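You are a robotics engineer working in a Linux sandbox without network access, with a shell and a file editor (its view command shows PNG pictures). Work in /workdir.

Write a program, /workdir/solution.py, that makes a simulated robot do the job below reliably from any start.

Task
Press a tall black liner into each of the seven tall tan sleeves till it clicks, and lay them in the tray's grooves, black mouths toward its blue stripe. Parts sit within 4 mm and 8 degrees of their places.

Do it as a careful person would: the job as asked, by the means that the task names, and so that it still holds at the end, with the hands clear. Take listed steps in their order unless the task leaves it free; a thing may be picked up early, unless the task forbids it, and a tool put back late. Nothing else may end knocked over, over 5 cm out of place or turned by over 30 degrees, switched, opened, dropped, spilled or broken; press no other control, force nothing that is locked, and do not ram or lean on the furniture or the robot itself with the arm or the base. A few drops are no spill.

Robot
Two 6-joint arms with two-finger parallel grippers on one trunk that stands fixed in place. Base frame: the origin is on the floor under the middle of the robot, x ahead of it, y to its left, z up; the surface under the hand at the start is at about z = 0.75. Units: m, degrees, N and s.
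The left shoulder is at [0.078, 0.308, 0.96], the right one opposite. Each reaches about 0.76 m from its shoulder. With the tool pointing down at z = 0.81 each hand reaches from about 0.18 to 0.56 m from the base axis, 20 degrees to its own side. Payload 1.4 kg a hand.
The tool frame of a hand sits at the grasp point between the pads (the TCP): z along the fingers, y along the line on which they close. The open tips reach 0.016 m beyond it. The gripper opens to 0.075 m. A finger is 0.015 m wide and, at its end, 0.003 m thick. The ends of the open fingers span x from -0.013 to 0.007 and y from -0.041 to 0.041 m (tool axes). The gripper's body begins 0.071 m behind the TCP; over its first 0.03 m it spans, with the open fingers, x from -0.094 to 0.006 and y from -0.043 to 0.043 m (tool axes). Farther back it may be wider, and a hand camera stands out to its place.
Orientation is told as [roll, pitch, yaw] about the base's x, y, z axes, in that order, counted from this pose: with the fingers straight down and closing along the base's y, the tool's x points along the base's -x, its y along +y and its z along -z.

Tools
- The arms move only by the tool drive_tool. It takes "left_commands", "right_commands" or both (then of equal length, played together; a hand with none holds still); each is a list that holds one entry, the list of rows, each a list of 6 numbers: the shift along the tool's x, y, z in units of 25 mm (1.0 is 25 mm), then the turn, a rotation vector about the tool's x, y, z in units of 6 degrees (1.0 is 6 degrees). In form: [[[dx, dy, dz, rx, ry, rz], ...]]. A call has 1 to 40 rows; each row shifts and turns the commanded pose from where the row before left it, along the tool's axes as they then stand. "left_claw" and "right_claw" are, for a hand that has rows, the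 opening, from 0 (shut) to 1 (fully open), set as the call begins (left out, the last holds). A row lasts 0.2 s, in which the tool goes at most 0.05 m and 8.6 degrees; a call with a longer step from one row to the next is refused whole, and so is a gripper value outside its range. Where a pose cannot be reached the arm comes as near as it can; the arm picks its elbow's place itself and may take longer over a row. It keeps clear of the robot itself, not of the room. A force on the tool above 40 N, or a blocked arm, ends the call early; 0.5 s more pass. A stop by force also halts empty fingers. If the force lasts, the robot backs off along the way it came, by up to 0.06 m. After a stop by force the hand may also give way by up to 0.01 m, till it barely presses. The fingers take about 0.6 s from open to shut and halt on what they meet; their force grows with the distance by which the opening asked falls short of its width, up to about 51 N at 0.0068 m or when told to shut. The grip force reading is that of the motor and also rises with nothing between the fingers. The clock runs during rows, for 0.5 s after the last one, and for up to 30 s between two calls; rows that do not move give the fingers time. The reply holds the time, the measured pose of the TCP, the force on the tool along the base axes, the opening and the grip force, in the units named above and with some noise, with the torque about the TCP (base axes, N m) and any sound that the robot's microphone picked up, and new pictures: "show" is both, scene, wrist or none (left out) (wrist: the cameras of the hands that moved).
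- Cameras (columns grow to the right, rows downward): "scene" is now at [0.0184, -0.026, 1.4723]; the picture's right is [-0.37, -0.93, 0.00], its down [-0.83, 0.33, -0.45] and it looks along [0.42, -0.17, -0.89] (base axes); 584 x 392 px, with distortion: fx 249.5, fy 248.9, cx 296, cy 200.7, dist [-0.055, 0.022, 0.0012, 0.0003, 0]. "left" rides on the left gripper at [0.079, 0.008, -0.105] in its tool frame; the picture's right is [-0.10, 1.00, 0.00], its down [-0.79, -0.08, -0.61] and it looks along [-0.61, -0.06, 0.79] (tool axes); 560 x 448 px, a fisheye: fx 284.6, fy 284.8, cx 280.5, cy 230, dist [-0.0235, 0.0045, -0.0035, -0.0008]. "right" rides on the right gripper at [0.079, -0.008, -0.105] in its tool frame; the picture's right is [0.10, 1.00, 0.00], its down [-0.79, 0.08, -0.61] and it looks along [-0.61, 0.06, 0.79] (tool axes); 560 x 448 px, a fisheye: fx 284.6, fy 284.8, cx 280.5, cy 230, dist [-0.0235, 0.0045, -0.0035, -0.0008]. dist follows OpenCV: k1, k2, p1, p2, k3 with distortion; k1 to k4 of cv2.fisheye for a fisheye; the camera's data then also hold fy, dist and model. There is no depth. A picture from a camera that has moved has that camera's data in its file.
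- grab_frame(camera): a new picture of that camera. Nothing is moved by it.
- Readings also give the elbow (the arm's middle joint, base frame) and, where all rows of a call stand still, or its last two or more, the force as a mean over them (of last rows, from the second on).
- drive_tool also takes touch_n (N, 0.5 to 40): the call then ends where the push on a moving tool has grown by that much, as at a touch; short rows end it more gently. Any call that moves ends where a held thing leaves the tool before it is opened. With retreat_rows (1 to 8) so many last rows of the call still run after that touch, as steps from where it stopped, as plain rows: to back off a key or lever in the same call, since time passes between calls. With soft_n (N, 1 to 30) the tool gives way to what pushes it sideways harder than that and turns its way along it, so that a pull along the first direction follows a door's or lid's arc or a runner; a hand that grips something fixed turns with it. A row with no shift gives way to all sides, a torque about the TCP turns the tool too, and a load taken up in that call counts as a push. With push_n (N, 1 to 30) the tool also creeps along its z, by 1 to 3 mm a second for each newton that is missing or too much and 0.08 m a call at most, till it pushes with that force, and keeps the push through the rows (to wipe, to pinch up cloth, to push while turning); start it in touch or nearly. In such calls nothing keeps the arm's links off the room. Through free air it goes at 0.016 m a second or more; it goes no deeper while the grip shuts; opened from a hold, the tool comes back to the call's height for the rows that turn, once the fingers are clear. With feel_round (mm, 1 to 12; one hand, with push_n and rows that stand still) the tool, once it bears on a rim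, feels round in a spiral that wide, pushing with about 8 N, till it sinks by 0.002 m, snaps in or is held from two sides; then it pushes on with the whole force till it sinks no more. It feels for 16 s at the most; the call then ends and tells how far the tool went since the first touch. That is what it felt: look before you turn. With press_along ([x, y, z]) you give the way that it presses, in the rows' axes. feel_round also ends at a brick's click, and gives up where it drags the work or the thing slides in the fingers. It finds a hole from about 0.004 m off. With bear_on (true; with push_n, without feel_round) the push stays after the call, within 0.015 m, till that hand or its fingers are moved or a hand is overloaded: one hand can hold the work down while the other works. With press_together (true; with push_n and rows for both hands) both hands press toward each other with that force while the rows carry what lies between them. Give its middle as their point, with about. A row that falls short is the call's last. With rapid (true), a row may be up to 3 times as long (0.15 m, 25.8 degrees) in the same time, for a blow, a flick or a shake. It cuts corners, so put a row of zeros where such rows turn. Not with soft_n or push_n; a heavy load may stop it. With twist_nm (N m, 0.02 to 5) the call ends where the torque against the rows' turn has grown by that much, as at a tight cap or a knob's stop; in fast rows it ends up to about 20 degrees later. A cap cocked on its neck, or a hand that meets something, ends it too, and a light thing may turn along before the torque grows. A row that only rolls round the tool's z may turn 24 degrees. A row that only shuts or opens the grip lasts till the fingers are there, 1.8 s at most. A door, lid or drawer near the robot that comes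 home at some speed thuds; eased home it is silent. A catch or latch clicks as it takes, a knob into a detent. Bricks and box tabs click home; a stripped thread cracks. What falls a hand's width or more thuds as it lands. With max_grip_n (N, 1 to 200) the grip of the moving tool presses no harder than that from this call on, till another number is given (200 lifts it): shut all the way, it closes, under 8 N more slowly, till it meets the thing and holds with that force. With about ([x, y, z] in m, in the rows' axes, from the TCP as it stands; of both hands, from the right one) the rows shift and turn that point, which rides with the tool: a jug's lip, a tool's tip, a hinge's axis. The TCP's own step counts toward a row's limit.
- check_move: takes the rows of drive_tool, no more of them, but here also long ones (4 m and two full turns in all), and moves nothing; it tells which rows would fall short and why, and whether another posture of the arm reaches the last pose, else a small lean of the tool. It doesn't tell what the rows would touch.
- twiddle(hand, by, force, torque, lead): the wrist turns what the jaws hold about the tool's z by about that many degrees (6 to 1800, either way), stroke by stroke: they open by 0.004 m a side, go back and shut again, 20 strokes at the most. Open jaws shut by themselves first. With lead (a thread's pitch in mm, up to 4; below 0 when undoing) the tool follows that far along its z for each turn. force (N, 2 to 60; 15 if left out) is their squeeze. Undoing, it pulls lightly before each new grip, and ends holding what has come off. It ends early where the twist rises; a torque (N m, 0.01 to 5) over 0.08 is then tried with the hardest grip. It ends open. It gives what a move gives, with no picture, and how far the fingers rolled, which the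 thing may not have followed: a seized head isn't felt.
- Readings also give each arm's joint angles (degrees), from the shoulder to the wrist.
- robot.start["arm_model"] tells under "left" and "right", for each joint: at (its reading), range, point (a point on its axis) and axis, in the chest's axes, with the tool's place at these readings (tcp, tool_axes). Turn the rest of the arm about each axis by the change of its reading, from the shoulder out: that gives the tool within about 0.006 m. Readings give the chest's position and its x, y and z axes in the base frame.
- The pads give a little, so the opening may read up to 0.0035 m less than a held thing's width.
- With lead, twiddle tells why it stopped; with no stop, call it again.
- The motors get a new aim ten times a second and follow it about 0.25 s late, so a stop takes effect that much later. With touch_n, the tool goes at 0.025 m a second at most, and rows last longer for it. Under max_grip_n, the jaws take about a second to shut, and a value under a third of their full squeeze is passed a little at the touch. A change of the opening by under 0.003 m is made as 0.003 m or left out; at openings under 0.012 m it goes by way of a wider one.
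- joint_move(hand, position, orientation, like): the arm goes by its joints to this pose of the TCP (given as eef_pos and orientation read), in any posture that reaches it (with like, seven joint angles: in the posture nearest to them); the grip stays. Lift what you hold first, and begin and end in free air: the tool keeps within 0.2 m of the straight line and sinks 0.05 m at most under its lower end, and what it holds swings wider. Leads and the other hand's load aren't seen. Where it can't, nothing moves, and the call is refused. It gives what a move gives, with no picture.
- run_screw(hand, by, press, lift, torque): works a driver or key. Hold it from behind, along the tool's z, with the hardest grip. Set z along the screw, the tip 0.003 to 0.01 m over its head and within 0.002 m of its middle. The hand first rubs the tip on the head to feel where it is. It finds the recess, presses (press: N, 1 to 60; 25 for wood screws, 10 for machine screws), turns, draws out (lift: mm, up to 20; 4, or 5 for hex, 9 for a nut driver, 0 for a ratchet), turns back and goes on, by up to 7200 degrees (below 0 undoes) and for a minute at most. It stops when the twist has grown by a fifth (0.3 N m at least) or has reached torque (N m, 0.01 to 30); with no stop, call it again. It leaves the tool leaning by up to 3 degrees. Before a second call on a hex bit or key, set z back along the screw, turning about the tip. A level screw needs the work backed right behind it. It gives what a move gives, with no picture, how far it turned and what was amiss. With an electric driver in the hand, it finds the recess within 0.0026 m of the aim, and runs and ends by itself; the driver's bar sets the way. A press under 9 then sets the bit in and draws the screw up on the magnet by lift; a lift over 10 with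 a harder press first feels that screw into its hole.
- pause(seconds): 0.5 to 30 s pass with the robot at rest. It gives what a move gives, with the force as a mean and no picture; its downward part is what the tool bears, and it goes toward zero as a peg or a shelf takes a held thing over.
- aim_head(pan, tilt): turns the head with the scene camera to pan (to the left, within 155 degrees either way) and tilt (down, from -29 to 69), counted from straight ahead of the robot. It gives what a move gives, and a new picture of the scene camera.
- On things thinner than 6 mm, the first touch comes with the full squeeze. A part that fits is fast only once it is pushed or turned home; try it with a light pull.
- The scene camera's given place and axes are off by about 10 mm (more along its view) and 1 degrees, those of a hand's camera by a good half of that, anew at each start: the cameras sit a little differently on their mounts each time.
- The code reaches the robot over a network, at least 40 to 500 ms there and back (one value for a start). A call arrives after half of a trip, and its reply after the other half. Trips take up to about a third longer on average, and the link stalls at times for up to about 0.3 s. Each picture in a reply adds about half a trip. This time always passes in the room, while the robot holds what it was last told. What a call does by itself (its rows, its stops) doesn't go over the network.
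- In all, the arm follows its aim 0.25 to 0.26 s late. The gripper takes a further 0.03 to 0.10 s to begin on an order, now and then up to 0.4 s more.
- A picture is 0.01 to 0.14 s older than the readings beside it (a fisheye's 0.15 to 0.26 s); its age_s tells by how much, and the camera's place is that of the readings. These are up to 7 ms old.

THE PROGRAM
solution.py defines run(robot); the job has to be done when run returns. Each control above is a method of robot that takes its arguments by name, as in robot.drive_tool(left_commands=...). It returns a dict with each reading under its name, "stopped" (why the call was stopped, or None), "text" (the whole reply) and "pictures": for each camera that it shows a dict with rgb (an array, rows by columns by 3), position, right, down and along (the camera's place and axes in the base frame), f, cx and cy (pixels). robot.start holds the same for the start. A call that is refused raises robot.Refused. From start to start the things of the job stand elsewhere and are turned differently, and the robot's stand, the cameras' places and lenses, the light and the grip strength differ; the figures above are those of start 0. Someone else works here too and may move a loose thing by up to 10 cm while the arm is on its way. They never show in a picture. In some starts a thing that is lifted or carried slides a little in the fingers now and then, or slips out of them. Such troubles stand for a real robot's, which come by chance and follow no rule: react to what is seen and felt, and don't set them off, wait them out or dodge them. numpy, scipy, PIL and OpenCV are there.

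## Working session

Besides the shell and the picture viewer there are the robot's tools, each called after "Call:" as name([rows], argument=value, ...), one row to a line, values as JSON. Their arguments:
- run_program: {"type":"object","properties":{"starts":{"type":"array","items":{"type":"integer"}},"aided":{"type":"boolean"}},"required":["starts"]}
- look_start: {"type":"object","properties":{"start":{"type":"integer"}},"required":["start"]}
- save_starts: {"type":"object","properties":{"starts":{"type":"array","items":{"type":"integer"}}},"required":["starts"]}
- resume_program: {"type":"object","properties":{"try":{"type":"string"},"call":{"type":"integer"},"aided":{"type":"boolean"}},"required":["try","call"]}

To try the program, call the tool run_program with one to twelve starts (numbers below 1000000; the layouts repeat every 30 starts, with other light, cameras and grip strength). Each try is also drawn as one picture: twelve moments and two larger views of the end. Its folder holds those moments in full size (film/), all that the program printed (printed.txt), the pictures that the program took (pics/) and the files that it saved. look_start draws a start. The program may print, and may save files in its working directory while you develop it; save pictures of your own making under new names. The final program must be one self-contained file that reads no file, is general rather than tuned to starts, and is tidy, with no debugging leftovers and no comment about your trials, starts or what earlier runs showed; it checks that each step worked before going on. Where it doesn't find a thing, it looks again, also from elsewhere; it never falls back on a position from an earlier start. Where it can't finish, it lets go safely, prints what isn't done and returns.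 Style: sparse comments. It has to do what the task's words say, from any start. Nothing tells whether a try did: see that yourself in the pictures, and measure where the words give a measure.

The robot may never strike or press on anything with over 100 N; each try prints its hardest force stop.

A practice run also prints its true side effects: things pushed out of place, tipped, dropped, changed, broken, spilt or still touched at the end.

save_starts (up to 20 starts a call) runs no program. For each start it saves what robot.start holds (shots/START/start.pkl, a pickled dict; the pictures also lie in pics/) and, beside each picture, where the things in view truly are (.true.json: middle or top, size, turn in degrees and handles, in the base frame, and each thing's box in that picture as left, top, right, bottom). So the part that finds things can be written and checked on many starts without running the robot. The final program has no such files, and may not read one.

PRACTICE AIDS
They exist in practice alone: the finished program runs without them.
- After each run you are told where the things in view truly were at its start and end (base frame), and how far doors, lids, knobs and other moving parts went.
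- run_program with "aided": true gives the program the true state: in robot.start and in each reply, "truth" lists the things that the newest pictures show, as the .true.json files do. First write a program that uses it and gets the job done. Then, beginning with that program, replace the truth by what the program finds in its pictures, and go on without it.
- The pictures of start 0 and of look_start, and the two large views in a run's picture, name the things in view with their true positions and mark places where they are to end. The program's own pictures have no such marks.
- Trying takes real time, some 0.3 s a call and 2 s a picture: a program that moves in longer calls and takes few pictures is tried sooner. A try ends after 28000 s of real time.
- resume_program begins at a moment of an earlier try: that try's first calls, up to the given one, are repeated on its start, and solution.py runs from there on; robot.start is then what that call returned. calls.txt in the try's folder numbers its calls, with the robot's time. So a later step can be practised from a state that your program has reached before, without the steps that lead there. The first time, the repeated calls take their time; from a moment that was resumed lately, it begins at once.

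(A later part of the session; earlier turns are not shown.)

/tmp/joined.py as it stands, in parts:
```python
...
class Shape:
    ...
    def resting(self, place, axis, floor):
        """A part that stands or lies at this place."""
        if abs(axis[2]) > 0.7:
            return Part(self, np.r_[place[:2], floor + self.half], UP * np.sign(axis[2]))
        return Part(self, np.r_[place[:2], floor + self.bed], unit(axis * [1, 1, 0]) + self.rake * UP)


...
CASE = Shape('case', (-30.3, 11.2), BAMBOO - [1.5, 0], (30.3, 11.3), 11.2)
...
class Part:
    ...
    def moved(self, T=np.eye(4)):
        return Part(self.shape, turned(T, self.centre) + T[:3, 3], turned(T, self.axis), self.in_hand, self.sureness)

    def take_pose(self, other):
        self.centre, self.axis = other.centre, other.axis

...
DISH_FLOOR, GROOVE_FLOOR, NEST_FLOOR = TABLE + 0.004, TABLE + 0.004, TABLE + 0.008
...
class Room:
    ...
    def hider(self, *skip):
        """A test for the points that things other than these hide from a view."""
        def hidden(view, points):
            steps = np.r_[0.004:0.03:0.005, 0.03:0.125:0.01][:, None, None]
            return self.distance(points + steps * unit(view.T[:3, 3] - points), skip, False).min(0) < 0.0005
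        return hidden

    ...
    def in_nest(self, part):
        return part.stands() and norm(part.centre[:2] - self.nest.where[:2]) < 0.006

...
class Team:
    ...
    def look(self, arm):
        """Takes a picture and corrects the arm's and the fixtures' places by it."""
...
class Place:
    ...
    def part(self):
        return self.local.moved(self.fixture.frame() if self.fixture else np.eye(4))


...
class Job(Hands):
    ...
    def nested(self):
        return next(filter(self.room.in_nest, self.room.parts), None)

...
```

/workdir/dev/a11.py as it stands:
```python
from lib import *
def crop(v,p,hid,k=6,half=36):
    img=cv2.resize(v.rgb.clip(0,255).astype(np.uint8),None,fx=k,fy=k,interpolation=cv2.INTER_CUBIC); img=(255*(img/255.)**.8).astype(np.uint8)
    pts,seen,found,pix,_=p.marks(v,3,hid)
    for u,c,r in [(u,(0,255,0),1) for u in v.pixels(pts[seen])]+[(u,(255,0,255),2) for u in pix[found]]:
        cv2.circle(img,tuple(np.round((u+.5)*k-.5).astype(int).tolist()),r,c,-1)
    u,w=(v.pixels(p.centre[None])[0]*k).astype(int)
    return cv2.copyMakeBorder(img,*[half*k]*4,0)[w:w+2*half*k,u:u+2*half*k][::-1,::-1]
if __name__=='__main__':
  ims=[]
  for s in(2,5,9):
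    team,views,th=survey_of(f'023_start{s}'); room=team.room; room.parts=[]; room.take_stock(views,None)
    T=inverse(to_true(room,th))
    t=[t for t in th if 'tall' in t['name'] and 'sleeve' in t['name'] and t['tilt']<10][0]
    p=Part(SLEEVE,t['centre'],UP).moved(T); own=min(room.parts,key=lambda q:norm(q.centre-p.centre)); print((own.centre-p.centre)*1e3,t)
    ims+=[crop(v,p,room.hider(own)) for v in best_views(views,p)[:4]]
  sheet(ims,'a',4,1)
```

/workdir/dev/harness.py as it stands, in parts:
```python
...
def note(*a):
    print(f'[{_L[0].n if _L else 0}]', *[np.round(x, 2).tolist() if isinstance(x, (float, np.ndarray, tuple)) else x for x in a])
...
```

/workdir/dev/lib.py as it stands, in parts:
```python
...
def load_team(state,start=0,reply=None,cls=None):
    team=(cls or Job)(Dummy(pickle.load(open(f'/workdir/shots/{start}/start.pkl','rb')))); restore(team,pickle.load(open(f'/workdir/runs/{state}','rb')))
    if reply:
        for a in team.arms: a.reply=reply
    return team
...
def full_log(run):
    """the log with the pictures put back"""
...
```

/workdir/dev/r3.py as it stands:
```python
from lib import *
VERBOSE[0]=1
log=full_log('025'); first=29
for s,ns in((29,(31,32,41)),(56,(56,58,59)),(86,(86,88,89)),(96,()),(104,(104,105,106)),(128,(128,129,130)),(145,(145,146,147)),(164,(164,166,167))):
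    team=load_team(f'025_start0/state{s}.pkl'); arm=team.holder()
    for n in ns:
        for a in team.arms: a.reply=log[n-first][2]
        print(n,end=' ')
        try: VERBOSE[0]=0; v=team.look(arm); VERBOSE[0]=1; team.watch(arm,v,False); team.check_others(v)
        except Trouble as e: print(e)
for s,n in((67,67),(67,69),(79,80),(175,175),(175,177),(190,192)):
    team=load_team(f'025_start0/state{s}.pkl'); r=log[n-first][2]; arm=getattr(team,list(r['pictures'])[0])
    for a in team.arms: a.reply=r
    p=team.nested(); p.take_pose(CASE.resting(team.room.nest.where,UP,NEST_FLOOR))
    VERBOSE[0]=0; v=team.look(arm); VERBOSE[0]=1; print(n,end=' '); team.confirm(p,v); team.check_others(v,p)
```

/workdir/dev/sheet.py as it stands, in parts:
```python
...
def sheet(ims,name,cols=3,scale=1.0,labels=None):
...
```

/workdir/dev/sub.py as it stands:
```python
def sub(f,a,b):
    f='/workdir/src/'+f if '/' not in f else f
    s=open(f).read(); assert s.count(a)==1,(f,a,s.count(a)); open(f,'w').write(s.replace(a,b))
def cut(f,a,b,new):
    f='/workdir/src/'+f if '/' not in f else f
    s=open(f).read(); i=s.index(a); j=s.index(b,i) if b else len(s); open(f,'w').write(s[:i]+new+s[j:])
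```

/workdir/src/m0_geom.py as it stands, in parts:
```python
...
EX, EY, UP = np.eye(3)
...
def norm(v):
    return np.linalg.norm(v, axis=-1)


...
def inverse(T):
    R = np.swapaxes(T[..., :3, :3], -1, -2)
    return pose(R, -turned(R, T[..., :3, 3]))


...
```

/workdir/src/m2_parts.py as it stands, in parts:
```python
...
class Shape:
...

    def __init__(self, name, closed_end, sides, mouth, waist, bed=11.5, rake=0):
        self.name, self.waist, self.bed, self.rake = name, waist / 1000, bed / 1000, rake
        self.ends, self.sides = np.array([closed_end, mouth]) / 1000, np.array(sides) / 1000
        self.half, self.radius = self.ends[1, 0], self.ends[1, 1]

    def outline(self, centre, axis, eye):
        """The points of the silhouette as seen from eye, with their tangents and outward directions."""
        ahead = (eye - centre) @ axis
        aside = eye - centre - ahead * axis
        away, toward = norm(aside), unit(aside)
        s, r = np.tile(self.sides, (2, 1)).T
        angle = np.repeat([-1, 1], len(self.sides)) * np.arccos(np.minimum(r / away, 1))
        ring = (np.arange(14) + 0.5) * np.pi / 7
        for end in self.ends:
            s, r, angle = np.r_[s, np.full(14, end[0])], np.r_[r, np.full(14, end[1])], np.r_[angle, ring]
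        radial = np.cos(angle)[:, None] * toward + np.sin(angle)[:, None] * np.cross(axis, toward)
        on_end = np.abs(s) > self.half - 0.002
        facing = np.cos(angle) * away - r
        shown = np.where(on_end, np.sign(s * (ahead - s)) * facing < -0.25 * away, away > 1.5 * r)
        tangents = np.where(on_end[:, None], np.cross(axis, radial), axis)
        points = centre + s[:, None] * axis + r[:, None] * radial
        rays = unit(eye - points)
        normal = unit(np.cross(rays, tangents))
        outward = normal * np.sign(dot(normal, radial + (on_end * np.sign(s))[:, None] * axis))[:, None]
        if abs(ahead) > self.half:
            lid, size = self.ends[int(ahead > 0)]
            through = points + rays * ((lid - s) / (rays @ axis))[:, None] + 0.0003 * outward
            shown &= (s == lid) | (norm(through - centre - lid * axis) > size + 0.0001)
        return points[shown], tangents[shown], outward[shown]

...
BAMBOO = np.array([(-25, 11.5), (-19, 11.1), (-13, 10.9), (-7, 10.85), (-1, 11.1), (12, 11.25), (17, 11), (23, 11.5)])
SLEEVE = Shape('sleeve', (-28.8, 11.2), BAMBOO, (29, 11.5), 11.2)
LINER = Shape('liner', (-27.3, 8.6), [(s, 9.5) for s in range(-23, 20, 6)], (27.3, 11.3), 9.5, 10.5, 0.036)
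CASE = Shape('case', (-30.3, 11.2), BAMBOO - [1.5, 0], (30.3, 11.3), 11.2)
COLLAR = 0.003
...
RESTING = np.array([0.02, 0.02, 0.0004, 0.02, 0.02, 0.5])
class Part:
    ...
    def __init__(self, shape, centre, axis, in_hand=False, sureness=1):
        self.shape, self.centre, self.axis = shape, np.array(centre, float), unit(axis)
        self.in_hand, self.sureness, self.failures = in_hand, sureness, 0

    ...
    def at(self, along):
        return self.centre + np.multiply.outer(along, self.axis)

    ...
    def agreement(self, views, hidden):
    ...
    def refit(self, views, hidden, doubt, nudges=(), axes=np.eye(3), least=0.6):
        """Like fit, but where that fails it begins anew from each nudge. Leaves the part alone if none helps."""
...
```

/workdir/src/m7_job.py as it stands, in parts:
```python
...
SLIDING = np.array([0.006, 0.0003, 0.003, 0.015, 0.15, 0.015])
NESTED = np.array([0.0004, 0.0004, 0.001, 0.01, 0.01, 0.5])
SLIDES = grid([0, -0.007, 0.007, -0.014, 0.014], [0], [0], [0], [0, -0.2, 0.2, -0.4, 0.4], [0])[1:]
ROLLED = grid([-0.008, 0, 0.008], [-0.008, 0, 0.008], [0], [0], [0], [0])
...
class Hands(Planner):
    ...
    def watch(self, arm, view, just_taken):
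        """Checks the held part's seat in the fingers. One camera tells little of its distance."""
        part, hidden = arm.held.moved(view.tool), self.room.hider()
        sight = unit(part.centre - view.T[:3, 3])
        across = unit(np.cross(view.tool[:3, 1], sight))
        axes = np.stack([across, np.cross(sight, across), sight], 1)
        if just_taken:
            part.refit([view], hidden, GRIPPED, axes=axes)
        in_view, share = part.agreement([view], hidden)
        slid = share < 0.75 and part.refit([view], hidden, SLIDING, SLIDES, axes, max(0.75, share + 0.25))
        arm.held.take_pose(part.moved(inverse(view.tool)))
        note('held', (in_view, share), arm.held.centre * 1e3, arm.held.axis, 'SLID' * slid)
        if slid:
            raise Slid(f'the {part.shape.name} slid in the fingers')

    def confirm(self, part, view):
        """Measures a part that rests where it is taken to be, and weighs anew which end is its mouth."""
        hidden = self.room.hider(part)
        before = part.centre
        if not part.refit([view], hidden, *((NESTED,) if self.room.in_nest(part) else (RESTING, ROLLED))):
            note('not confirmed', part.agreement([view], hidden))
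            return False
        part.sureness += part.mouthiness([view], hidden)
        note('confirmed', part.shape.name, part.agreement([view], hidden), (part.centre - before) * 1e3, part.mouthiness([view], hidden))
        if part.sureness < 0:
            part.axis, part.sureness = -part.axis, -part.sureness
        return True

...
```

```bash
cd /workdir/dev; sed -i "s/'SLID' \* slid/'SLID' * bool(slid)/" ../src/m7_job.py; python r3.py
```

```text
31 held [0.6, 0.83] [-3.18, -0.03, 19.79] [0.52, -0.0, -0.85] 
32 held [0.6, 1.0] [-3.18, -0.03, 19.79] [0.52, -0.0, -0.85] 
41 held [0.6, 1.0] [-3.18, -0.03, 19.79] [0.52, -0.0, -0.85] 
56 held [0.46, 1.0] [-7.95, -0.01, 17.1] [0.8, 0.0, -0.6] 
58 held [0.5, 1.0] [-7.95, -0.01, 17.1] [0.8, 0.0, -0.6] 
59 held [0.5, 1.0] [-7.95, -0.01, 17.1] [0.8, 0.0, -0.6] 
86 held [0.71, 0.35] [16.39, 0.0, 22.93] [-0.87, -0.0, -0.5] 
88 held [0.71, 0.8] [16.39, 0.0, 22.93] [-0.87, -0.0, -0.5] 
89 held [0.71, 0.9] [16.39, 0.0, 22.93] [-0.87, -0.0, -0.5] 
104 held [0.54, 1.0] [-3.29, 0.0, 9.44] [0.94, -0.0, 0.33] 
105 held [0.54, 1.0] [-3.29, 0.0, 9.44] [0.94, -0.0, 0.33] 
106 held [0.54, 0.33] [-3.29, 0.0, 9.44] [0.94, -0.0, 0.33] 
128 held [0.39, 0.91] [-12.46, -0.04, 7.36] [0.93, 0.0, 0.36] 
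129 held [0.39, 1.0] [-12.46, -0.04, 7.36] [0.93, 0.0, 0.36] 
130 held [0.39, 0.55] [-13.08, 0.02, 7.38] [0.94, 0.0, 0.33] SLID
the case slid in the fingers
145 held [0.5, 1.0] [-3.1, -0.03, 19.55] [0.51, -0.0, -0.86] 
146 held [0.5, 1.0] [-3.1, -0.03, 19.55] [0.51, -0.0, -0.86] 
147 held [0.5, 1.0] [-3.1, -0.03, 19.55] [0.51, -0.0, -0.86] 
164 held [0.36, 1.0] [-7.86, 0.01, 15.04] [0.8, -0.0, -0.6] 
166 held [0.41, 0.89] [-7.86, 0.01, 15.04] [0.8, -0.0, -0.6] 
167 held [0.41, 0.89] [-7.86, 0.01, 15.04] [0.8, -0.0, -0.6] 
67 confirmed case [0.77, 0.7] [-0.1, 0.0, 0.28] 0.6666667
69 confirmed case [0.71, 0.65] [0.0, -0.09, 0.63] 0.6666667
80 confirmed case [0.71, 0.75] [-0.22, 0.12, 0.33] 0.6666667
175 not confirmed [0.79, 0.45]
177 confirmed case [0.71, 0.75] [0.16, 0.07, 0.45] 0.6666667
192 not confirmed [0.79, 0.41]
```

```bash
cd /workdir/dev; cat > r4.py <<'EOF'
from a11 import *
log=full_log('025'); first=29; ims=[]; lab=[]
for s,n in((67,67),(67,69),(175,175),(175,177),(190,192),(104,106),(128,130),(86,86)):
    team=load_team(f'025_start0/state{s}.pkl'); r=log[n-first][2]; arm=getattr(team,list(r['pictures'])[0])
    for a in team.arms: a.reply=r
    v=team.look(arm)
    if arm.held: p=arm.held.moved(v.tool); im=crop(v,p,team.room.hider(),3,75)
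    else:
        p=team.nested(); p.take_pose(CASE.resting(team.room.nest.where,UP,NEST_FLOOR)); im=crop(v,p,team.room.hider(p),5,45)
    ims.append(im); lab.append(str(n))
sheet(ims,'a',4,1,lab)
EOF
python r4.py
```

```text
(no output)
```

View /workdir/view/a.png

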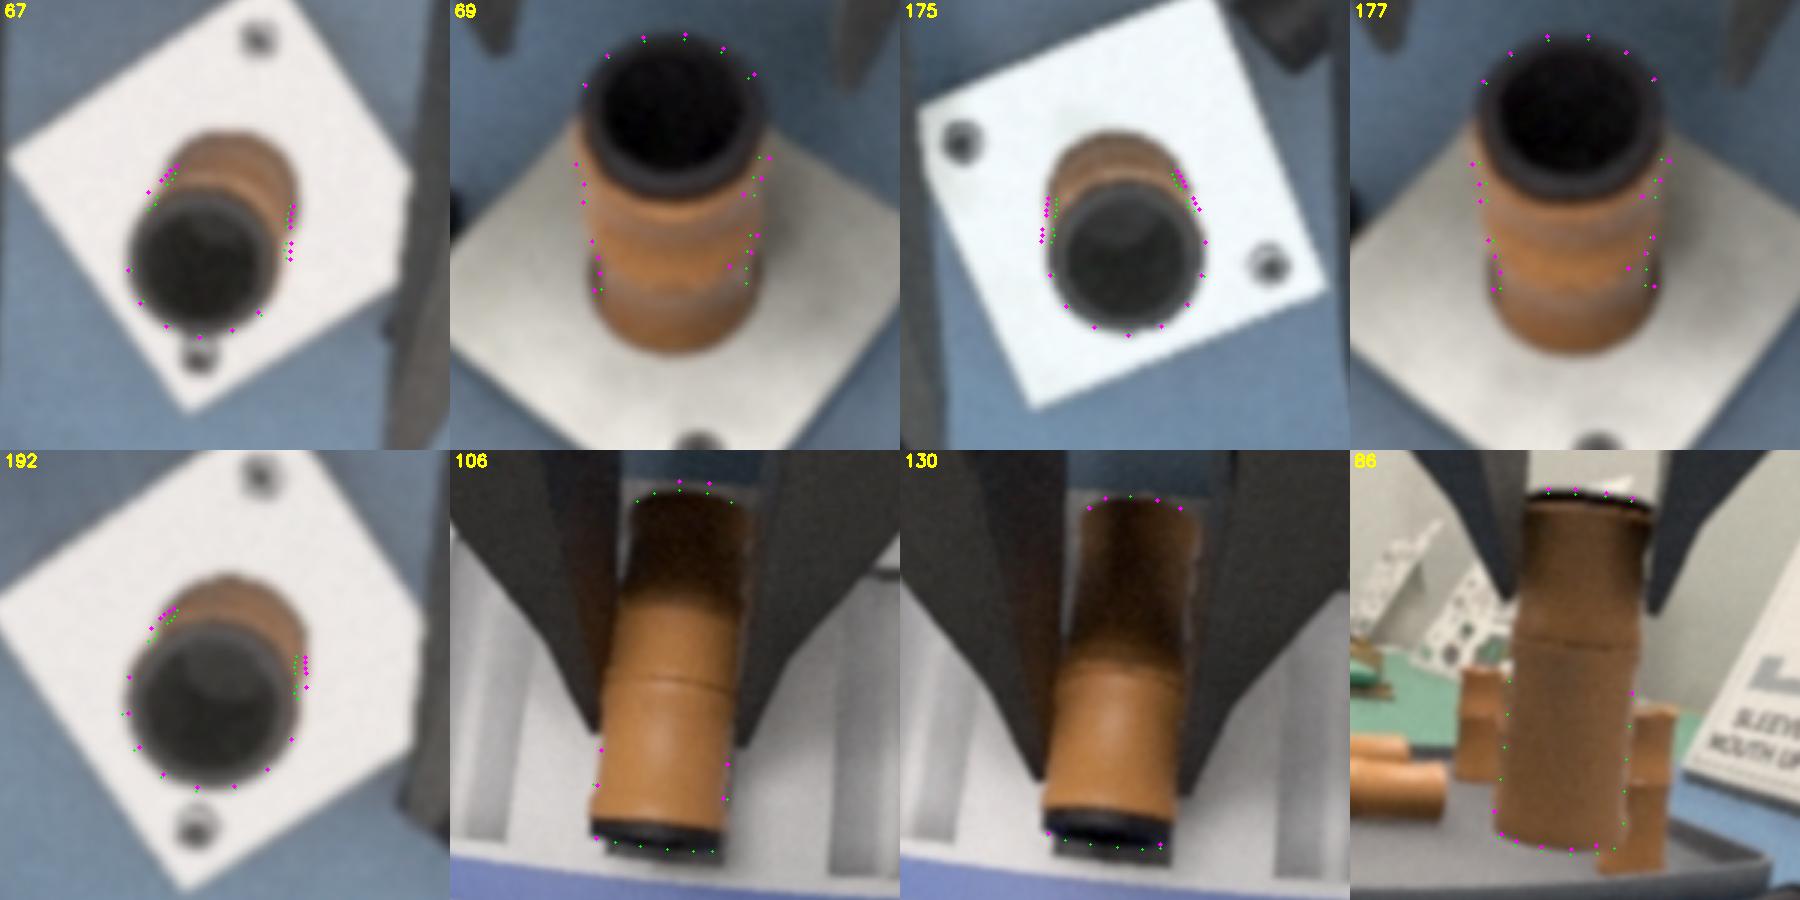

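```bash
cd /workdir/dev; cat > _e.py <<'EOF'
from sub import *
cut('m2_parts.py',"        if abs(ahead) > self.half:\n","        return points[shown]",'''        if abs(ahead) > self.half:
            for along, size in self.bulges:
                through = points + rays * ((along - s) / (rays @ axis))[:, None] + 0.0003 * outward
                shown &= (s == along) | (norm(through - centre - along * axis) > size + 0.0001)
''')
sub('m2_parts.py',"    def __init__(self, name, closed_end, sides, mouth, waist, bed=11.5, rake=0):","    def __init__(self, name, closed_end, sides, bulge, mouth, waist, bed=11.5, rake=0):")
sub('m2_parts.py',"        self.half, self.radius =","        self.bulges = np.array([closed_end, bulge, mouth]) / 1000\n        self.half, self.radius =")
sub('m2_parts.py',"BAMBOO, (29, 11.5)","BAMBOO, (5.5, 11.8), (29, 11.6)")
sub('m2_parts.py',"range(-23, 20, 6)], (27.3","range(-23, 20, 6)], (24.3, 11.3), (27.3")
sub('m2_parts.py',"BAMBOO - [1.5, 0], (30.3","BAMBOO - [1.5, 0], (4, 11.8), (30.3")
cut('m7_job.py',"        in_view, share = part.agreement([view], hidden)\n        slid","        if slid:",'''        in_view, share = part.agreement([view], hidden)
        ends = part.at(ENDS)
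        if share < 0.75:
            part.refit([view], hidden, SLIDING, SLIDES, axes, max(0.75, share + 0.25))
        arm.held.take_pose(part.moved(inverse(view.tool)))
        slid = norm(part.at(ENDS) - ends).max() > 0.002
        note('held', (in_view, share), arm.held.centre * 1e3, arm.held.axis, 'SLID' * bool(slid), norm(part.at(ENDS) - ends).max() * 1e3)
''')
sub('m7_job.py',"ENTRY =","ENDS = np.array([-0.028, 0.028])\nENTRY =")
sub('m7_job.py',"        if not part.refit([view], hidden, *((NESTED,) if self.room.in_nest(part) else (RESTING, ROLLED))):",
 "        doubt, nudges, least = (NESTED, (), 0.45) if self.room.in_nest(part) else (RESTING, ROLLED, 0.6)\n        if not part.refit([view], hidden, doubt, nudges, least=least):")
EOF
python _e.py; python r3.py | tail -9; OMP_NUM_THREADS=1 python a10.py; cd ..; ./mk.sh x10
```

```text
164 held [0.36, 1.0] [-7.86, 0.01, 15.04] [0.8, -0.0, -0.6]  0.0
166 held [0.41, 0.89] [-7.86, 0.01, 15.04] [0.8, -0.0, -0.6]  0.0
167 held [0.41, 0.89] [-7.86, 0.01, 15.04] [0.8, -0.0, -0.6]  0.0
67 confirmed case [0.62, 0.9] [-0.11, -0.14, 0.2] 0.6666667
69 confirmed case [0.69, 0.67] [0.03, -0.09, 0.59] 0.6666667
80 confirmed case [0.71, 0.75] [-0.22, 0.12, 0.33] 0.6666667
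175 confirmed case [0.67, 0.67] [-0.17, 0.08, 0.1] 0.6666667
177 confirmed case [0.69, 0.78] [0.2, 0.07, 0.48] 0.6666667
192 confirmed case [0.62, 0.8] [-0.03, 0.29, -0.43] 0.6666667
[True, True, True, True, True, True, True, True, True] [3.3, 3.0, 3.6, 3.4, 3.4, 3.5, 3.6, 3.5, 3.4]
standing sleeve 40 rms [0.59 0.69 0.42 0.  ] max [1.17 1.36 0.67 0.  ] share 0.99 0.95 sure 0.84 nearer % 0.94 0.56
lying sleeve 16 rms [0.35 0.56 0.43 0.45] max [0.61 1.06 1.28 1.15] share 0.96 0.9 sure 0.11 nearer % -0.95 0.63
lying liner 56 rms [ 0.58  0.52  0.5  19.18] max [ 1.51  1.43  0.87 82.85] share 0.93 0.76 sure 0.18 nearer % -1.07 0.58
```

Call:
run_program(starts=[0,1,2,3,4,5,7,8], aided=true)

```text
start 0: the program ran to its end; ended at 1764 s after 729 calls; force stops 0; side effects: none; picture: runs/026_start0/film.png
truly, at the start (base frame, m): striped grooved tray middle [0.238, -0.129, 0.756], turned -91.0 degrees; tall tan sleeve middle [0.503, 0.184, 0.783], turned -89.0 degrees; tall tan sleeve middle [0.507, 0.13, 0.783], turned -89.0 degrees; tall tan sleeve middle [0.503, 0.076, 0.783], turned -89.0 degrees; tall tan sleeve middle [0.507, 0.022, 0.783], turned -89.0 degrees; tall tan sleeve middle [0.429, 0.022, 0.783], turned -89.0 degrees; tall tan sleeve middle [0.431, 0.165, 0.766], turned -80.0 degrees; tall tan sleeve middle [0.432, 0.101, 0.766], turned -95.0 degrees; tall black liner middle [0.491, -0.065, 0.76], turned -79.0 degrees; tall black liner middle [0.34, -0.117, 0.761], turned -140.0 degrees; tall black liner middle [0.523, -0.35, 0.76], turned -53.0 degrees; tall black liner middle [0.59, -0.346, 0.761], turned -127.0 degrees; tall black liner middle [0.333, -0.219, 0.761], turned -95.0 degrees; tall black liner middle [0.522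, -0.139, 0.761], turned -167.0 degrees; tall black liner middle [0.395, -0.449, 0.761], turned -4.0 degrees; liner rack middle [0.44, -0.275, 0.758], turned -90.0 degrees
truly, at the end (base frame, m): striped grooved tray middle [0.235, -0.134, 0.756], turned -91.0 degrees; tall tan sleeve middle [0.233, -0.222, 0.766], turned 89.0 degrees; tall tan sleeve middle [0.232, -0.265, 0.766], turned 89.0 degrees; tall tan sleeve middle [0.237, -0.046, 0.766], turned -91.0 degrees; tall tan sleeve middle [0.238, -0.002, 0.766], turned -91.0 degrees; tall tan sleeve middle [0.236, -0.134, 0.766], turned 89.0 degrees; tall tan sleeve middle [0.236, -0.178, 0.766], turned -92.0 degrees; tall tan sleeve middle [0.236, -0.09, 0.766], turned -93.0 degrees; tall black liner middle [0.231, -0.09, 0.766], turned -91.0 degrees; tall black liner middle [0.232, -0.046, 0.766], turned 89.0 degrees; tall black liner middle [0.228, -0.265, 0.766], turned 89.0 degrees; tall black liner middle [0.231, -0.178, 0.766], turned -92.0 degrees; tall black liner middle [0.233, -0.002, 0.766], turned 89.0 degrees; tall black liner middle [0.229, -0.222, 0.766], turned -91.0 degrees; tall black liner middle [0.231, -0.134, 0.766], turned -91.0 degrees; green hose plug middle [0.235, -0.524, 0.756], turned -178.0 degrees

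start 1: the program ran to its end; ended at 1496 s after 654 calls; force stops 0; side effects: none; picture: runs/026_start1/film.png
truly, at the start (base frame, m): striped grooved tray middle [0.284, -0.041, 0.756], turned -87.0 degrees; tall tan sleeve middle [0.496, 0.133, 0.783], turned -87.0 degrees; tall tan sleeve middle [0.502, 0.079, 0.783], turned -87.0 degrees; tall tan sleeve middle [0.5, 0.025, 0.783], turned -87.0 degrees; tall tan sleeve middle [0.506, -0.029, 0.783], turned -87.0 degrees; tall tan sleeve middle [0.428, -0.032, 0.783], turned -87.0 degrees; tall tan sleeve middle [0.425, 0.112, 0.766], turned -78.0 degrees; tall tan sleeve middle [0.428, 0.047, 0.766], turned -93.0 degrees; tall black liner middle [0.493, -0.476, 0.761], turned -33.0 degrees; tall black liner middle [0.523, -0.178, 0.761], turned 51.0 degrees; tall black liner middle [0.31, -0.458, 0.761], turned -110.0 degrees; tall black liner middle [0.54, -0.383, 0.761], turned 94.0 degrees; tall black liner middle [0.241, -0.256, 0.761], turned -6.0 degrees; tall black liner middle [0.381, -0.494, 0.761], turned 70.0 degrees; tall black liner middle [0.319, -0.322, 0.761], turned -105.0 degrees; liner rack middle [0.44, -0.325, 0.758], turned -90.0 degrees
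truly, at the end (base frame, m): striped grooved tray middle [0.282, -0.047, 0.756], turned -87.0 degrees; tall tan sleeve middle [0.287, -0.091, 0.766], turned 93.0 degrees; tall tan sleeve middle [0.279, -0.003, 0.766], turned 93.0 degrees; tall tan sleeve middle [0.277, 0.04, 0.766], turned 93.0 degrees; tall tan sleeve middle [0.276, 0.085, 0.766], turned 93.0 degrees; tall tan sleeve middle [0.291, -0.179, 0.766], turned 93.0 degrees; tall tan sleeve middle [0.282, -0.047, 0.766], turned -89.0 degrees; tall tan sleeve middle [0.29, -0.135, 0.766], turned 93.0 degrees; tall black liner middle [0.272, 0.084, 0.766], turned 93.0 degrees; tall black liner middle [0.273, 0.04, 0.766], turned 93.0 degrees; tall black liner middle [0.286, -0.18, 0.766], turned 93.0 degrees; tall black liner middle [0.285, -0.135, 0.766], turned -87.0 degrees; tall black liner middle [0.277, -0.047, 0.766], turned -87.0 degrees; tall black liner middle [0.275, -0.003, 0.766], turned 93.0 degrees; tall black liner middle [0.282, -0.091, 0.766], turned -87.0 degrees; green hose plug middle [0.235, -0.574, 0.756], turned -178.0 degrees

start 2: the program ran to its end; ended at 2051 s after 809 calls; force stops 0; side effects: none; picture: runs/026_start2/film.png
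truly, at the start (base frame, m): striped grooved tray middle [0.264, 0.067, 0.756], turned -95.0 degrees; tall tan sleeve middle [0.501, 0.286, 0.783], turned -90.0 degrees; tall tan sleeve middle [0.504, 0.232, 0.783], turned -90.0 degrees; tall tan sleeve middle [0.5, 0.178, 0.783], turned -90.0 degrees; tall tan sleeve middle [0.503, 0.124, 0.783], turned -90.0 degrees; tall tan sleeve middle [0.425, 0.125, 0.783], turned -90.0 degrees; tall tan sleeve middle [0.429, 0.268, 0.766], turned -81.0 degrees; tall tan sleeve middle [0.429, 0.204, 0.766], turned -96.0 degrees; tall black liner middle [0.376, -0.273, 0.761], turned -91.0 degrees; tall black liner middle [0.509, -0.02, 0.761], turned 120.0 degrees; tall black liner middle [0.317, -0.142, 0.761], turned 21.0 degrees; tall black liner middle [0.529, -0.145, 0.761], turned 85.0 degrees; tall black liner middle [0.305, -0.323, 0.761], turned -144.0 degrees; tall black liner middle [0.221, -0.286, 0.761], turned 133.0 degrees; tall black liner middle [0.244, -0.212, 0.761], turned 83.0 degrees; liner rack middle [0.44, -0.175, 0.758], turned -90.0 degrees
truly, at the end (base frame, m): striped grooved tray middle [0.263, 0.073, 0.756], turned -95.0 degrees; tall tan sleeve middle [0.268, 0.117, 0.766], turned -95.0 degrees; tall tan sleeve middle [0.25, -0.058, 0.766], turned -95.0 degrees; tall tan sleeve middle [0.258, 0.029, 0.766], turned 85.0 degrees; tall tan sleeve middle [0.254, -0.014, 0.766], turned 85.0 degrees; tall tan sleeve middle [0.276, 0.204, 0.766], turned 85.0 degrees; tall tan sleeve middle [0.264, 0.074, 0.766], turned -95.0 degrees; tall tan sleeve middle [0.272, 0.161, 0.766], turned -95.0 degrees; tall black liner middle [0.267, 0.161, 0.766], turned 85.0 degrees; tall black liner middle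 [0.245, -0.058, 0.766], turned 84.0 degrees; tall black liner middle [0.272, 0.205, 0.766], turned -95.0 degrees; tall black liner middle [0.249, -0.014, 0.766], turned -95.0 degrees; tall black liner middle [0.263, 0.117, 0.766], turned 85.0 degrees; green hose plug middle [0.235, -0.424, 0.756], turned -178.0 degrees; black hose plug middle [0.338, -0.424, 0.756], turned -178.0 degrees; yellow hose plug middle [0.428, -0.459, 0.756], turned -178.0 degrees

start 3: the program ran to its end; ended at 1599 s after 684 calls; force stops 0; side effects: none; picture: runs/026_start3/film.png
truly, at the start (base frame, m): striped grooved tray middle [0.335, -0.14, 0.756], turned -90.0 degrees; tall tan sleeve middle [0.545, 0.114, 0.783], turned -87.0 degrees; tall tan sleeve middle [0.551, 0.06, 0.783], turned -87.0 degrees; tall tan sleeve middle [0.55, 0.006, 0.783], turned -87.0 degrees; tall tan sleeve middle [0.556, -0.048, 0.783], turned -87.0 degrees; tall tan sleeve middle [0.478, -0.051, 0.783], turned -87.0 degrees; tall tan sleeve middle [0.474, 0.092, 0.766], turned -78.0 degrees; tall tan sleeve middle [0.478, 0.028, 0.766], turned -93.0 degrees; tall black liner middle [0.281, -0.441, 0.761], turned 24.0 degrees; tall black liner middle [0.372, -0.408, 0.761], turned -26.0 degrees; tall black liner middle [0.657, -0.303, 0.761], turned -40.0 degrees; tall black liner middle [0.414, -0.245, 0.761], turned -114.0 degrees; tall black liner middle [0.562, -0.185, 0.761], turned 13.0 degrees; tall black liner middle [0.594, -0.405, 0.761], turned -78.0 degrees; tall black liner middle [0.249, -0.191, 0.76], turned 134.0 degrees; liner rack middle [0.49, -0.325, 0.758], turned -90.0 degrees
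truly, at the end (base frame, m): striped grooved tray middle [0.335, -0.137, 0.756], turned -90.0 degrees; tall tan sleeve middle [0.336, -0.225, 0.766], turned 90.0 degrees; tall tan sleeve middle [0.336, -0.268, 0.766], turned 90.0 degrees; tall tan sleeve middle [0.336, -0.092, 0.766], turned 90.0 degrees; tall tan sleeve middle [0.335, -0.18, 0.766], turned 90.0 degrees; tall tan sleeve middle [0.337, -0.048, 0.766], turned 90.0 degrees; tall tan sleeve middle [0.337, -0.137, 0.766], turned -90.0 degrees; tall tan sleeve middle [0.335, -0.004, 0.766], turned -90.0 degrees; tall black liner middle [0.333, -0.137, 0.766], turned 90.0 degrees; tall black liner middle [0.33, -0.18, 0.766], turned 90.0 degrees; tall black liner middle [0.33, -0.004, 0.766], turned 90.0 degrees; tall black liner middle [0.331, -0.225, 0.766], turned 90.0 degrees; tall black liner middle [0.333, -0.048, 0.766], turned 90.0 degrees; tall black liner middle [0.331, -0.092, 0.766], turned 90.0 degrees; tall black liner middle [0.332, -0.268, 0.766], turned 90.0 degrees; green hose plug middle [0.285, -0.574, 0.756], turned -178.0 degrees

start 4: the program ran to its end; ended at 1357 s after 585 calls; force stops 0; side effects: none; picture: runs/026_start4/film.png
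truly, at the start (base frame, m): striped grooved tray middle [0.258, 0.014, 0.756], turned 104.0 degrees; tall tan sleeve middle [0.501, 0.286, 0.783], turned -90.0 degrees; tall tan sleeve middle [0.504, 0.232, 0.783], turned -90.0 degrees; tall tan sleeve middle [0.5, 0.178, 0.783], turned -90.0 degrees; tall tan sleeve middle [0.503, 0.124, 0.783], turned -90.0 degrees; tall tan sleeve middle [0.425, 0.125, 0.783], turned -90.0 degrees; tall tan sleeve middle [0.429, 0.268, 0.766], turned -81.0 degrees; tall tan sleeve middle [0.429, 0.204, 0.766], turned -96.0 degrees; tall black liner middle [0.542, -0.048, 0.761], turned 94.0 degrees; tall black liner middle [0.581, 0.147, 0.761], turned -68.0 degrees; tall black liner middle [0.402, -0.358, 0.761], turned -68.0 degrees; tall black liner middle [0.548, -0.155, 0.761], turned 83.0 degrees; tall black liner middle [0.459, -0.053, 0.761], turned 12.0 degrees; tall black liner middle [0.58, -0.256, 0.761], turned -173.0 degrees; tall black liner middle [0.582, -0.324, 0.761], turned 83.0 degrees; black hose plug middle [0.338, -0.424, 0.756], turned -178.0 degrees
truly, at the end (base frame, m): striped grooved tray middle [0.258, 0.009, 0.756], turned 104.0 degrees; tall tan sleeve middle [0.246, 0.052, 0.766], turned 103.0 degrees; tall tan sleeve middle [0.288, -0.119, 0.766], turned -76.0 degrees; tall tan sleeve middle [0.257, 0.008, 0.766], turned 104.0 degrees; tall tan sleeve middle [0.278, -0.077, 0.766], turned -77.0 degrees; tall tan sleeve middle [0.226, 0.137, 0.766], turned -76.0 degrees; tall tan sleeve middle [0.238, 0.094, 0.766], turned 104.0 degrees; tall tan sleeve middle [0.267, -0.033, 0.766], turned 104.0 degrees; tall black liner middle [0.261, 0.01, 0.766], turned -76.0 degrees; tall black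 liner middle [0.292, -0.118, 0.766], turned 104.0 degrees; tall black liner middle [0.23, 0.138, 0.766], turned -76.0 degrees; tall black liner middle [0.25, 0.053, 0.766], turned -77.0 degrees; tall black liner middle [0.271, -0.032, 0.766], turned -76.0 degrees; tall black liner middle [0.283, -0.076, 0.766], turned 103.0 degrees; tall black liner middle [0.242, 0.096, 0.766], turned -76.0 degrees; green hose plug middle [0.235, -0.424, 0.756], turned -178.0 degrees

start 5: the program ran to its end; ended at 2092 s after 784 calls; force stops 0; side effects: none; picture: runs/026_start5/film.png
truly, at the start (base frame, m): striped grooved tray middle [0.276, 0.02, 0.756], turned -89.0 degrees; tall tan sleeve middle [0.546, 0.294, 0.783], turned -92.0 degrees; tall tan sleeve middle [0.547, 0.24, 0.783], turned -92.0 degrees; tall tan sleeve middle [0.541, 0.186, 0.783], turned -92.0 degrees; tall tan sleeve middle [0.542, 0.132, 0.783], turned -92.0 degrees; tall tan sleeve middle [0.464, 0.135, 0.783], turned -92.0 degrees; tall tan sleeve middle [0.474, 0.279, 0.766], turned -83.0 degrees; tall tan sleeve middle [0.471, 0.214, 0.766], turned -98.0 degrees; tall black liner middle [0.403, -0.044, 0.761], turned 6.0 degrees; tall black liner middle [0.556, -0.085, 0.761], turned 69.0 degrees; tall black liner middle [0.513, 0.035, 0.761], turned -161.0 degrees; tall black liner middle [0.441, -0.317, 0.76], turned 80.0 degrees; tall black liner middle [0.401, -0.326, 0.76], turned -128.0 degrees; tall black liner middle [0.312, -0.247, 0.761], turned -18.0 degrees; tall black liner middle [0.491, -0.04, 0.761], turned 15.0 degrees; liner rack middle [0.44, -0.175, 0.758], turned -90.0 degrees
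truly, at the end (base frame, m): striped grooved tray middle [0.275, 0.023, 0.756], turned -89.0 degrees; tall tan sleeve middle [0.276, 0.067, 0.766], turned -89.0 degrees; tall tan sleeve middle [0.28, -0.109, 0.766], turned -88.0 degrees; tall tan sleeve middle [0.276, 0.022, 0.766], turned -89.0 degrees; tall tan sleeve middle [0.275, 0.11, 0.766], turned 91.0 degrees; tall tan sleeve middle [0.273, 0.155, 0.766], turned 91.0 degrees; tall tan sleeve middle [0.279, -0.065, 0.766], turned 91.0 degrees; tall tan sleeve middle [0.278, -0.021, 0.766], turned 91.0 degrees; tall black liner middle [0.276, -0.109, 0.766], turned 92.0 degrees; tall black liner middle [0.274, -0.066, 0.766], turned -89.0 degrees; tall black liner middle [0.271, 0.022, 0.766], turned -89.0 degrees; tall black liner middle [0.273, -0.021, 0.766], turned 92.0 degrees; green hose plug middle [0.235, -0.424, 0.756], turned -178.0 degrees; black hose plug middle [0.338, -0.424, 0.756], turned -178.0 degrees; yellow hose plug middle [0.428, -0.459, 0.756], turned -178.0 degrees; blue hose plug middle [0.382, -0.579, 0.756], turned -178.0 degrees

start 7: the program ran to its end; ended at 264 s after 62 calls; force stops 0; side effects: none; picture: runs/026_start7/film.png
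truly, at the start (base frame, m): striped grooved tray middle [0.203, -0.029, 0.756], turned -83.0 degrees; tall tan sleeve middle [0.435, 0.263, 0.783], turned -88.0 degrees; tall tan sleeve middle [0.44, 0.209, 0.783], turned -88.0 degrees; tall tan sleeve middle [0.437, 0.155, 0.783], turned -88.0 degrees; tall tan sleeve middle [0.441, 0.101, 0.783], turned -88.0 degrees; tall tan sleeve middle [0.363, 0.1, 0.783], turned -88.0 degrees; tall tan sleeve middle [0.364, 0.244, 0.766], turned -79.0 degrees; tall tan sleeve middle [0.366, 0.179, 0.766], turned -94.0 degrees; tall black liner middle [0.297, -0.256, 0.761], turned -92.0 degrees; tall black liner middle [0.421, -0.019, 0.761], turned -101.0 degrees; tall black liner middle [0.312, -0.013, 0.761], turned -167.0 degrees; tall black liner middle [0.457, -0.099, 0.761], turned 96.0 degrees; tall black liner middle [0.488, -0.042, 0.761], turned -38.0 degrees; tall black liner middle [0.518, -0.124, 0.761], turned -156.0 degrees; tall black liner middle [0.434, -0.363, 0.761], turned -25.0 degrees; grey sleeve tray middle [0.391, 0.181, 0.758], turned -88.0 degrees
truly, at the end (base frame, m): striped grooved tray middle [0.203, -0.029, 0.756], turned -83.0 degrees; tall tan sleeve middle [0.435, 0.263, 0.783], turned -88.0 degrees; tall tan sleeve middle [0.44, 0.209, 0.783], turned -88.0 degrees; tall tan sleeve middle [0.437, 0.155, 0.783], turned -88.0 degrees; tall tan sleeve middle [0.441, 0.101, 0.783], turned -88.0 degrees; tall tan sleeve middle [0.363, 0.1, 0.783], turned -88.0 degrees; tall tan sleeve middle [0.364, 0.244, 0.766], turned -79.0 degrees; tall tan sleeve middle [0.366, 0.179, 0.766], turned -94.0 degrees; tall black liner middle [0.297, -0.256, 0.761], turned -92.0 degrees; tall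 black liner middle [0.421, -0.019, 0.761], turned -101.0 degrees; tall black liner middle [0.312, -0.013, 0.761], turned -167.0 degrees; tall black liner middle [0.457, -0.099, 0.761], turned 96.0 degrees; tall black liner middle [0.488, -0.042, 0.761], turned -38.0 degrees; tall black liner middle [0.518, -0.124, 0.761], turned -156.0 degrees; tall black liner middle [0.434, -0.363, 0.761], turned -25.0 degrees; black hose plug middle [0.288, -0.424, 0.756], turned -178.0 degrees

start 8: the program ran to its end; ended at 1674 s after 735 calls; force stops 0; side effects: none; picture: runs/026_start8/film.png
truly, at the start (base frame, m): striped grooved tray middle [0.249, -0.072, 0.756], turned -86.0 degrees; tall tan sleeve middle [0.499, 0.232, 0.783], turned -85.0 degrees; tall tan sleeve middle [0.507, 0.178, 0.783], turned -85.0 degrees; tall tan sleeve middle [0.508, 0.124, 0.783], turned -85.0 degrees; tall tan sleeve middle [0.516, 0.071, 0.783], turned -85.0 degrees; tall tan sleeve middle [0.438, 0.065, 0.783], turned -85.0 degrees; tall tan sleeve middle [0.43, 0.208, 0.766], turned -76.0 degrees; tall tan sleeve middle [0.435, 0.144, 0.766], turned -91.0 degrees; tall black liner middle [0.37, -0.068, 0.76], turned 100.0 degrees; tall black liner middle [0.535, -0.097, 0.761], turned -151.0 degrees; tall black liner middle [0.498, -0.027, 0.761], turned 72.0 degrees; tall black liner middle [0.318, -0.399, 0.761], turned -104.0 degrees; tall black liner middle [0.281, -0.324, 0.761], turned -85.0 degrees; tall black liner middle [0.53, -0.298, 0.761], turned 61.0 degrees; tall black liner middle [0.345, -0.145, 0.761], turned -101.0 degrees; liner rack middle [0.44, -0.225, 0.758], turned -90.0 degrees
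truly, at the end (base frame, m): striped grooved tray middle [0.247, -0.079, 0.756], turned -86.0 degrees; tall tan sleeve middle [0.247, -0.079, 0.766], turned -86.0 degrees; tall tan sleeve middle [0.237, 0.052, 0.766], turned -86.0 degrees; tall tan sleeve middle [0.249, -0.123, 0.766], turned -87.0 degrees; tall tan sleeve middle [0.24, 0.009, 0.766], turned 94.0 degrees; tall tan sleeve middle [0.258, -0.21, 0.766], turned -86.0 degrees; tall tan sleeve middle [0.254, -0.167, 0.766], turned -86.0 degrees; tall tan sleeve middle [0.243, -0.036, 0.766], turned -85.0 degrees; tall black liner middle [0.233, 0.052, 0.766], turned 94.0 degrees; tall black liner middle [0.25, -0.167, 0.766], turned 94.0 degrees; tall black liner middle [0.236, 0.008, 0.766], turned 94.0 degrees; tall black liner middle [0.253, -0.211, 0.766], turned 94.0 degrees; tall black liner middle [0.243, -0.08, 0.766], turned 94.0 degrees; tall black liner middle [0.245, -0.124, 0.766], turned 95.0 degrees; tall black liner middle [0.238, -0.036, 0.766], turned -85.0 degrees; green hose plug middle [0.235, -0.474, 0.756], turned -178.0 degrees
```

```bash
cd /workdir; cat > dev/sumup.sh <<'EOF'
#!/bin/sh
for d in /workdir/runs/$1_*; do echo "== $(basename $d): picks $(grep -c '] closed' $d/out.txt) snaps $(grep -c "pressed.*snap" $d/out.txt) surveys $(grep -c ^surveyed $d/out.txt) $(grep ^finished $d/out.txt | cut -c1-48)"
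awk '/^\[[0-9]+\]/{n=$1} /^[A-Za-z]/ && !/^surveyed|^finished|^All/{print "   " n " " $0} /\] (shifted|missing)/{print "   " $0}' $d/out.txt | cut -c1-150; done
EOF
chmod +x dev/sumup.sh; dev/sumup.sh 026
```

```text
== 026_start0: picks 33 snaps 7 surveys 2 finished 7 calls 729 clock 1764.1 cpu 92.1813250
   [28] the sleeve slid in the fingers
   [114] the sleeve slid in the fingers
   [171] shifted sleeve [441.8, 157.27, 766.02] [-3.77, 4.14, -0.14]
   [179] shifted sleeve [513.35, 174.32, 783.49] [-6.26, 3.58, -0.03]
   [196] shifted sleeve [507.08, 177.89, 783.46] [4.35, 0.29, 0.02]
   [260] shifted sleeve [511.43, 178.18, 783.48] [10.16, -6.0, 0.21]
   [260] shifted sleeve [438.03, 161.41, 765.88] [7.2, -4.9, 0.43]
   [268] shifted sleeve [521.59, 172.19, 783.69] [-11.25, 4.92, 0.03]
   [268] shifted sleeve [515.76, 120.21, 783.64] [-3.12, 3.11, -0.01]
   [268] shifted sleeve [445.23, 156.52, 766.32] [-6.31, 3.82, -0.07]
   [313] shifted sleeve [438.92, 160.33, 766.25] [3.49, -2.09, 0.07]
   [382] the case slid in the fingers
   [383] the case slid in the fingers
   [585] the case slid in the fingers
== 026_start1: picks 29 snaps 7 surveys 2 finished 7 calls 654 clock 1495.5 cpu 84.1981554
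   [72] missing liner [525.39, -185.0, 760.69]
   [72] a liner has been moved; looking again
   [133] shifted liner [539.44, -390.0, 760.38] [-4.4, -1.82, -0.1]
   [345] shifted sleeve [433.38, 105.24, 766.12] [9.27, -2.75, 0.38]
   [354] shifted sleeve [442.66, 102.49, 766.5] [-10.07, 5.08, 0.05]
   [632] the case slid in the fingers
   [635] the case slid in the fingers
== 026_start2: picks 34 snaps 7 surveys 4 finished 7 calls 809 clock 2051.3 cpu 111.036985
   [81] shifted sleeve [422.58, 270.0, 766.51] [-5.79, 3.28, -0.12]
   [106] shifted sleeve [416.79, 273.28, 766.39] [4.3, -3.61, 0.02]
   [170] shifted sleeve [421.09, 269.67, 766.41] [3.92, 2.54, 0.32]
   [180] shifted sleeve [425.01, 272.21, 766.74] [-5.19, -0.26, -0.06]
   [205] the sleeve slid in the fingers
   [206] the sleeve slid in the fingers
   [207] the sleeve slid in the fingers
   [229] the sleeve did not go in; looking again
   [343] the case slid in the fingers
   [344] the case slid in the fingers
   [522] shifted liner [216.46, -284.2, 760.45] [2.06, 4.22, -0.13]
   [555] the sleeve slid in the fingers
   [647] the case slid in the fingers
   [648] the case slid in the fingers
   [666] the sleeve slid in the fingers
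   [716] shifted case [255.48, 72.34, 765.7] [-6.09, 4.35, 0.03]
   [716] the case is not in the nest; looking again
   [727] shifted case [254.75, 75.05, 768.56] [-4.29, -0.91, -0.0]
== 026_start3: picks 27 snaps 7 surveys 9 finished 7 calls 684 clock 1599.0 cpu 93.9682744
   [166] the sleeve slid in the fingers
   [221] shifted liner [413.22, -246.61, 760.71] [-12.35, 9.94, 0.11]
   [238] shifted liner [400.87, -236.67, 760.81] [12.32, -10.36, 0.03]
   [349] the case is not in the nest; looking again
   [380] shifted liner [413.12, -246.77, 760.42] [-12.83, 7.03, -0.18]
   [447] shifted liner [400.3, -239.74, 760.24] [12.2, -7.71, 0.02]
   [467] the case slid in the fingers
   [476] the case did not stay where it was put; looking again
   [503] no case can be reached; looking again
   [627] no case can be reached; looking again
   [635] no case can be reached; looking again
   [643] no case can be reached; looking again
   [651] no case can be reached; looking again
== 026_start4: picks 24 snaps 7 surveys 1 finished 7 calls 585 clock 1356.4 cpu 72.0784181
   [96] the sleeve slid in the fingers
   [319] the sleeve slid in the fingers
   [359] the liner slid in the fingers
== 026_start5: picks 33 snaps 7 surveys 6 finished 7 calls 784 clock 2091.7 cpu 104.873656
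   [82] shifted sleeve [482.31, 274.45, 766.01] [-3.33, 3.48, 0.03]
   [198] the sleeve slid in the fingers
   [230] the case is not in the nest; looking again
   [240] the case is not in the nest; looking again
   [286] the case slid in the fingers
   [295] the case did not stay where it was put; looking again
   [330] the case slid in the fingers
   [331] the case slid in the fingers
   [347] the sleeve slid in the fingers
   [468] the liner slid in the fingers
   [493] the liner did not go in; looking again
   [531] the case is not in the nest; looking again
   [766] the case slid in the fingers
   [767] the case slid in the fingers
== 026_start7: picks 0 snaps 0 surveys 0 finished 0 calls 62 clock 264.1 cpu 99.313417206
    the tray, the rack and the nest could not be made out; looking again
    the tray, the rack and the nest could not be made out; looking again
    the tray, the rack and the nest could not be made out; looking again
    Not done: only 0 of 7 sleeves have a liner and lie in a groove.
== 026_start8: picks 30 snaps 7 surveys 2 finished 7 calls 735 clock 1674.1 cpu 93.5589192
   [82] the case slid in the fingers
   [198] the case slid in the fingers
   [199] the case slid in the fingers
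   [246] the sleeve did not go in; looking again
   [455] the sleeve slid in the fingers
```

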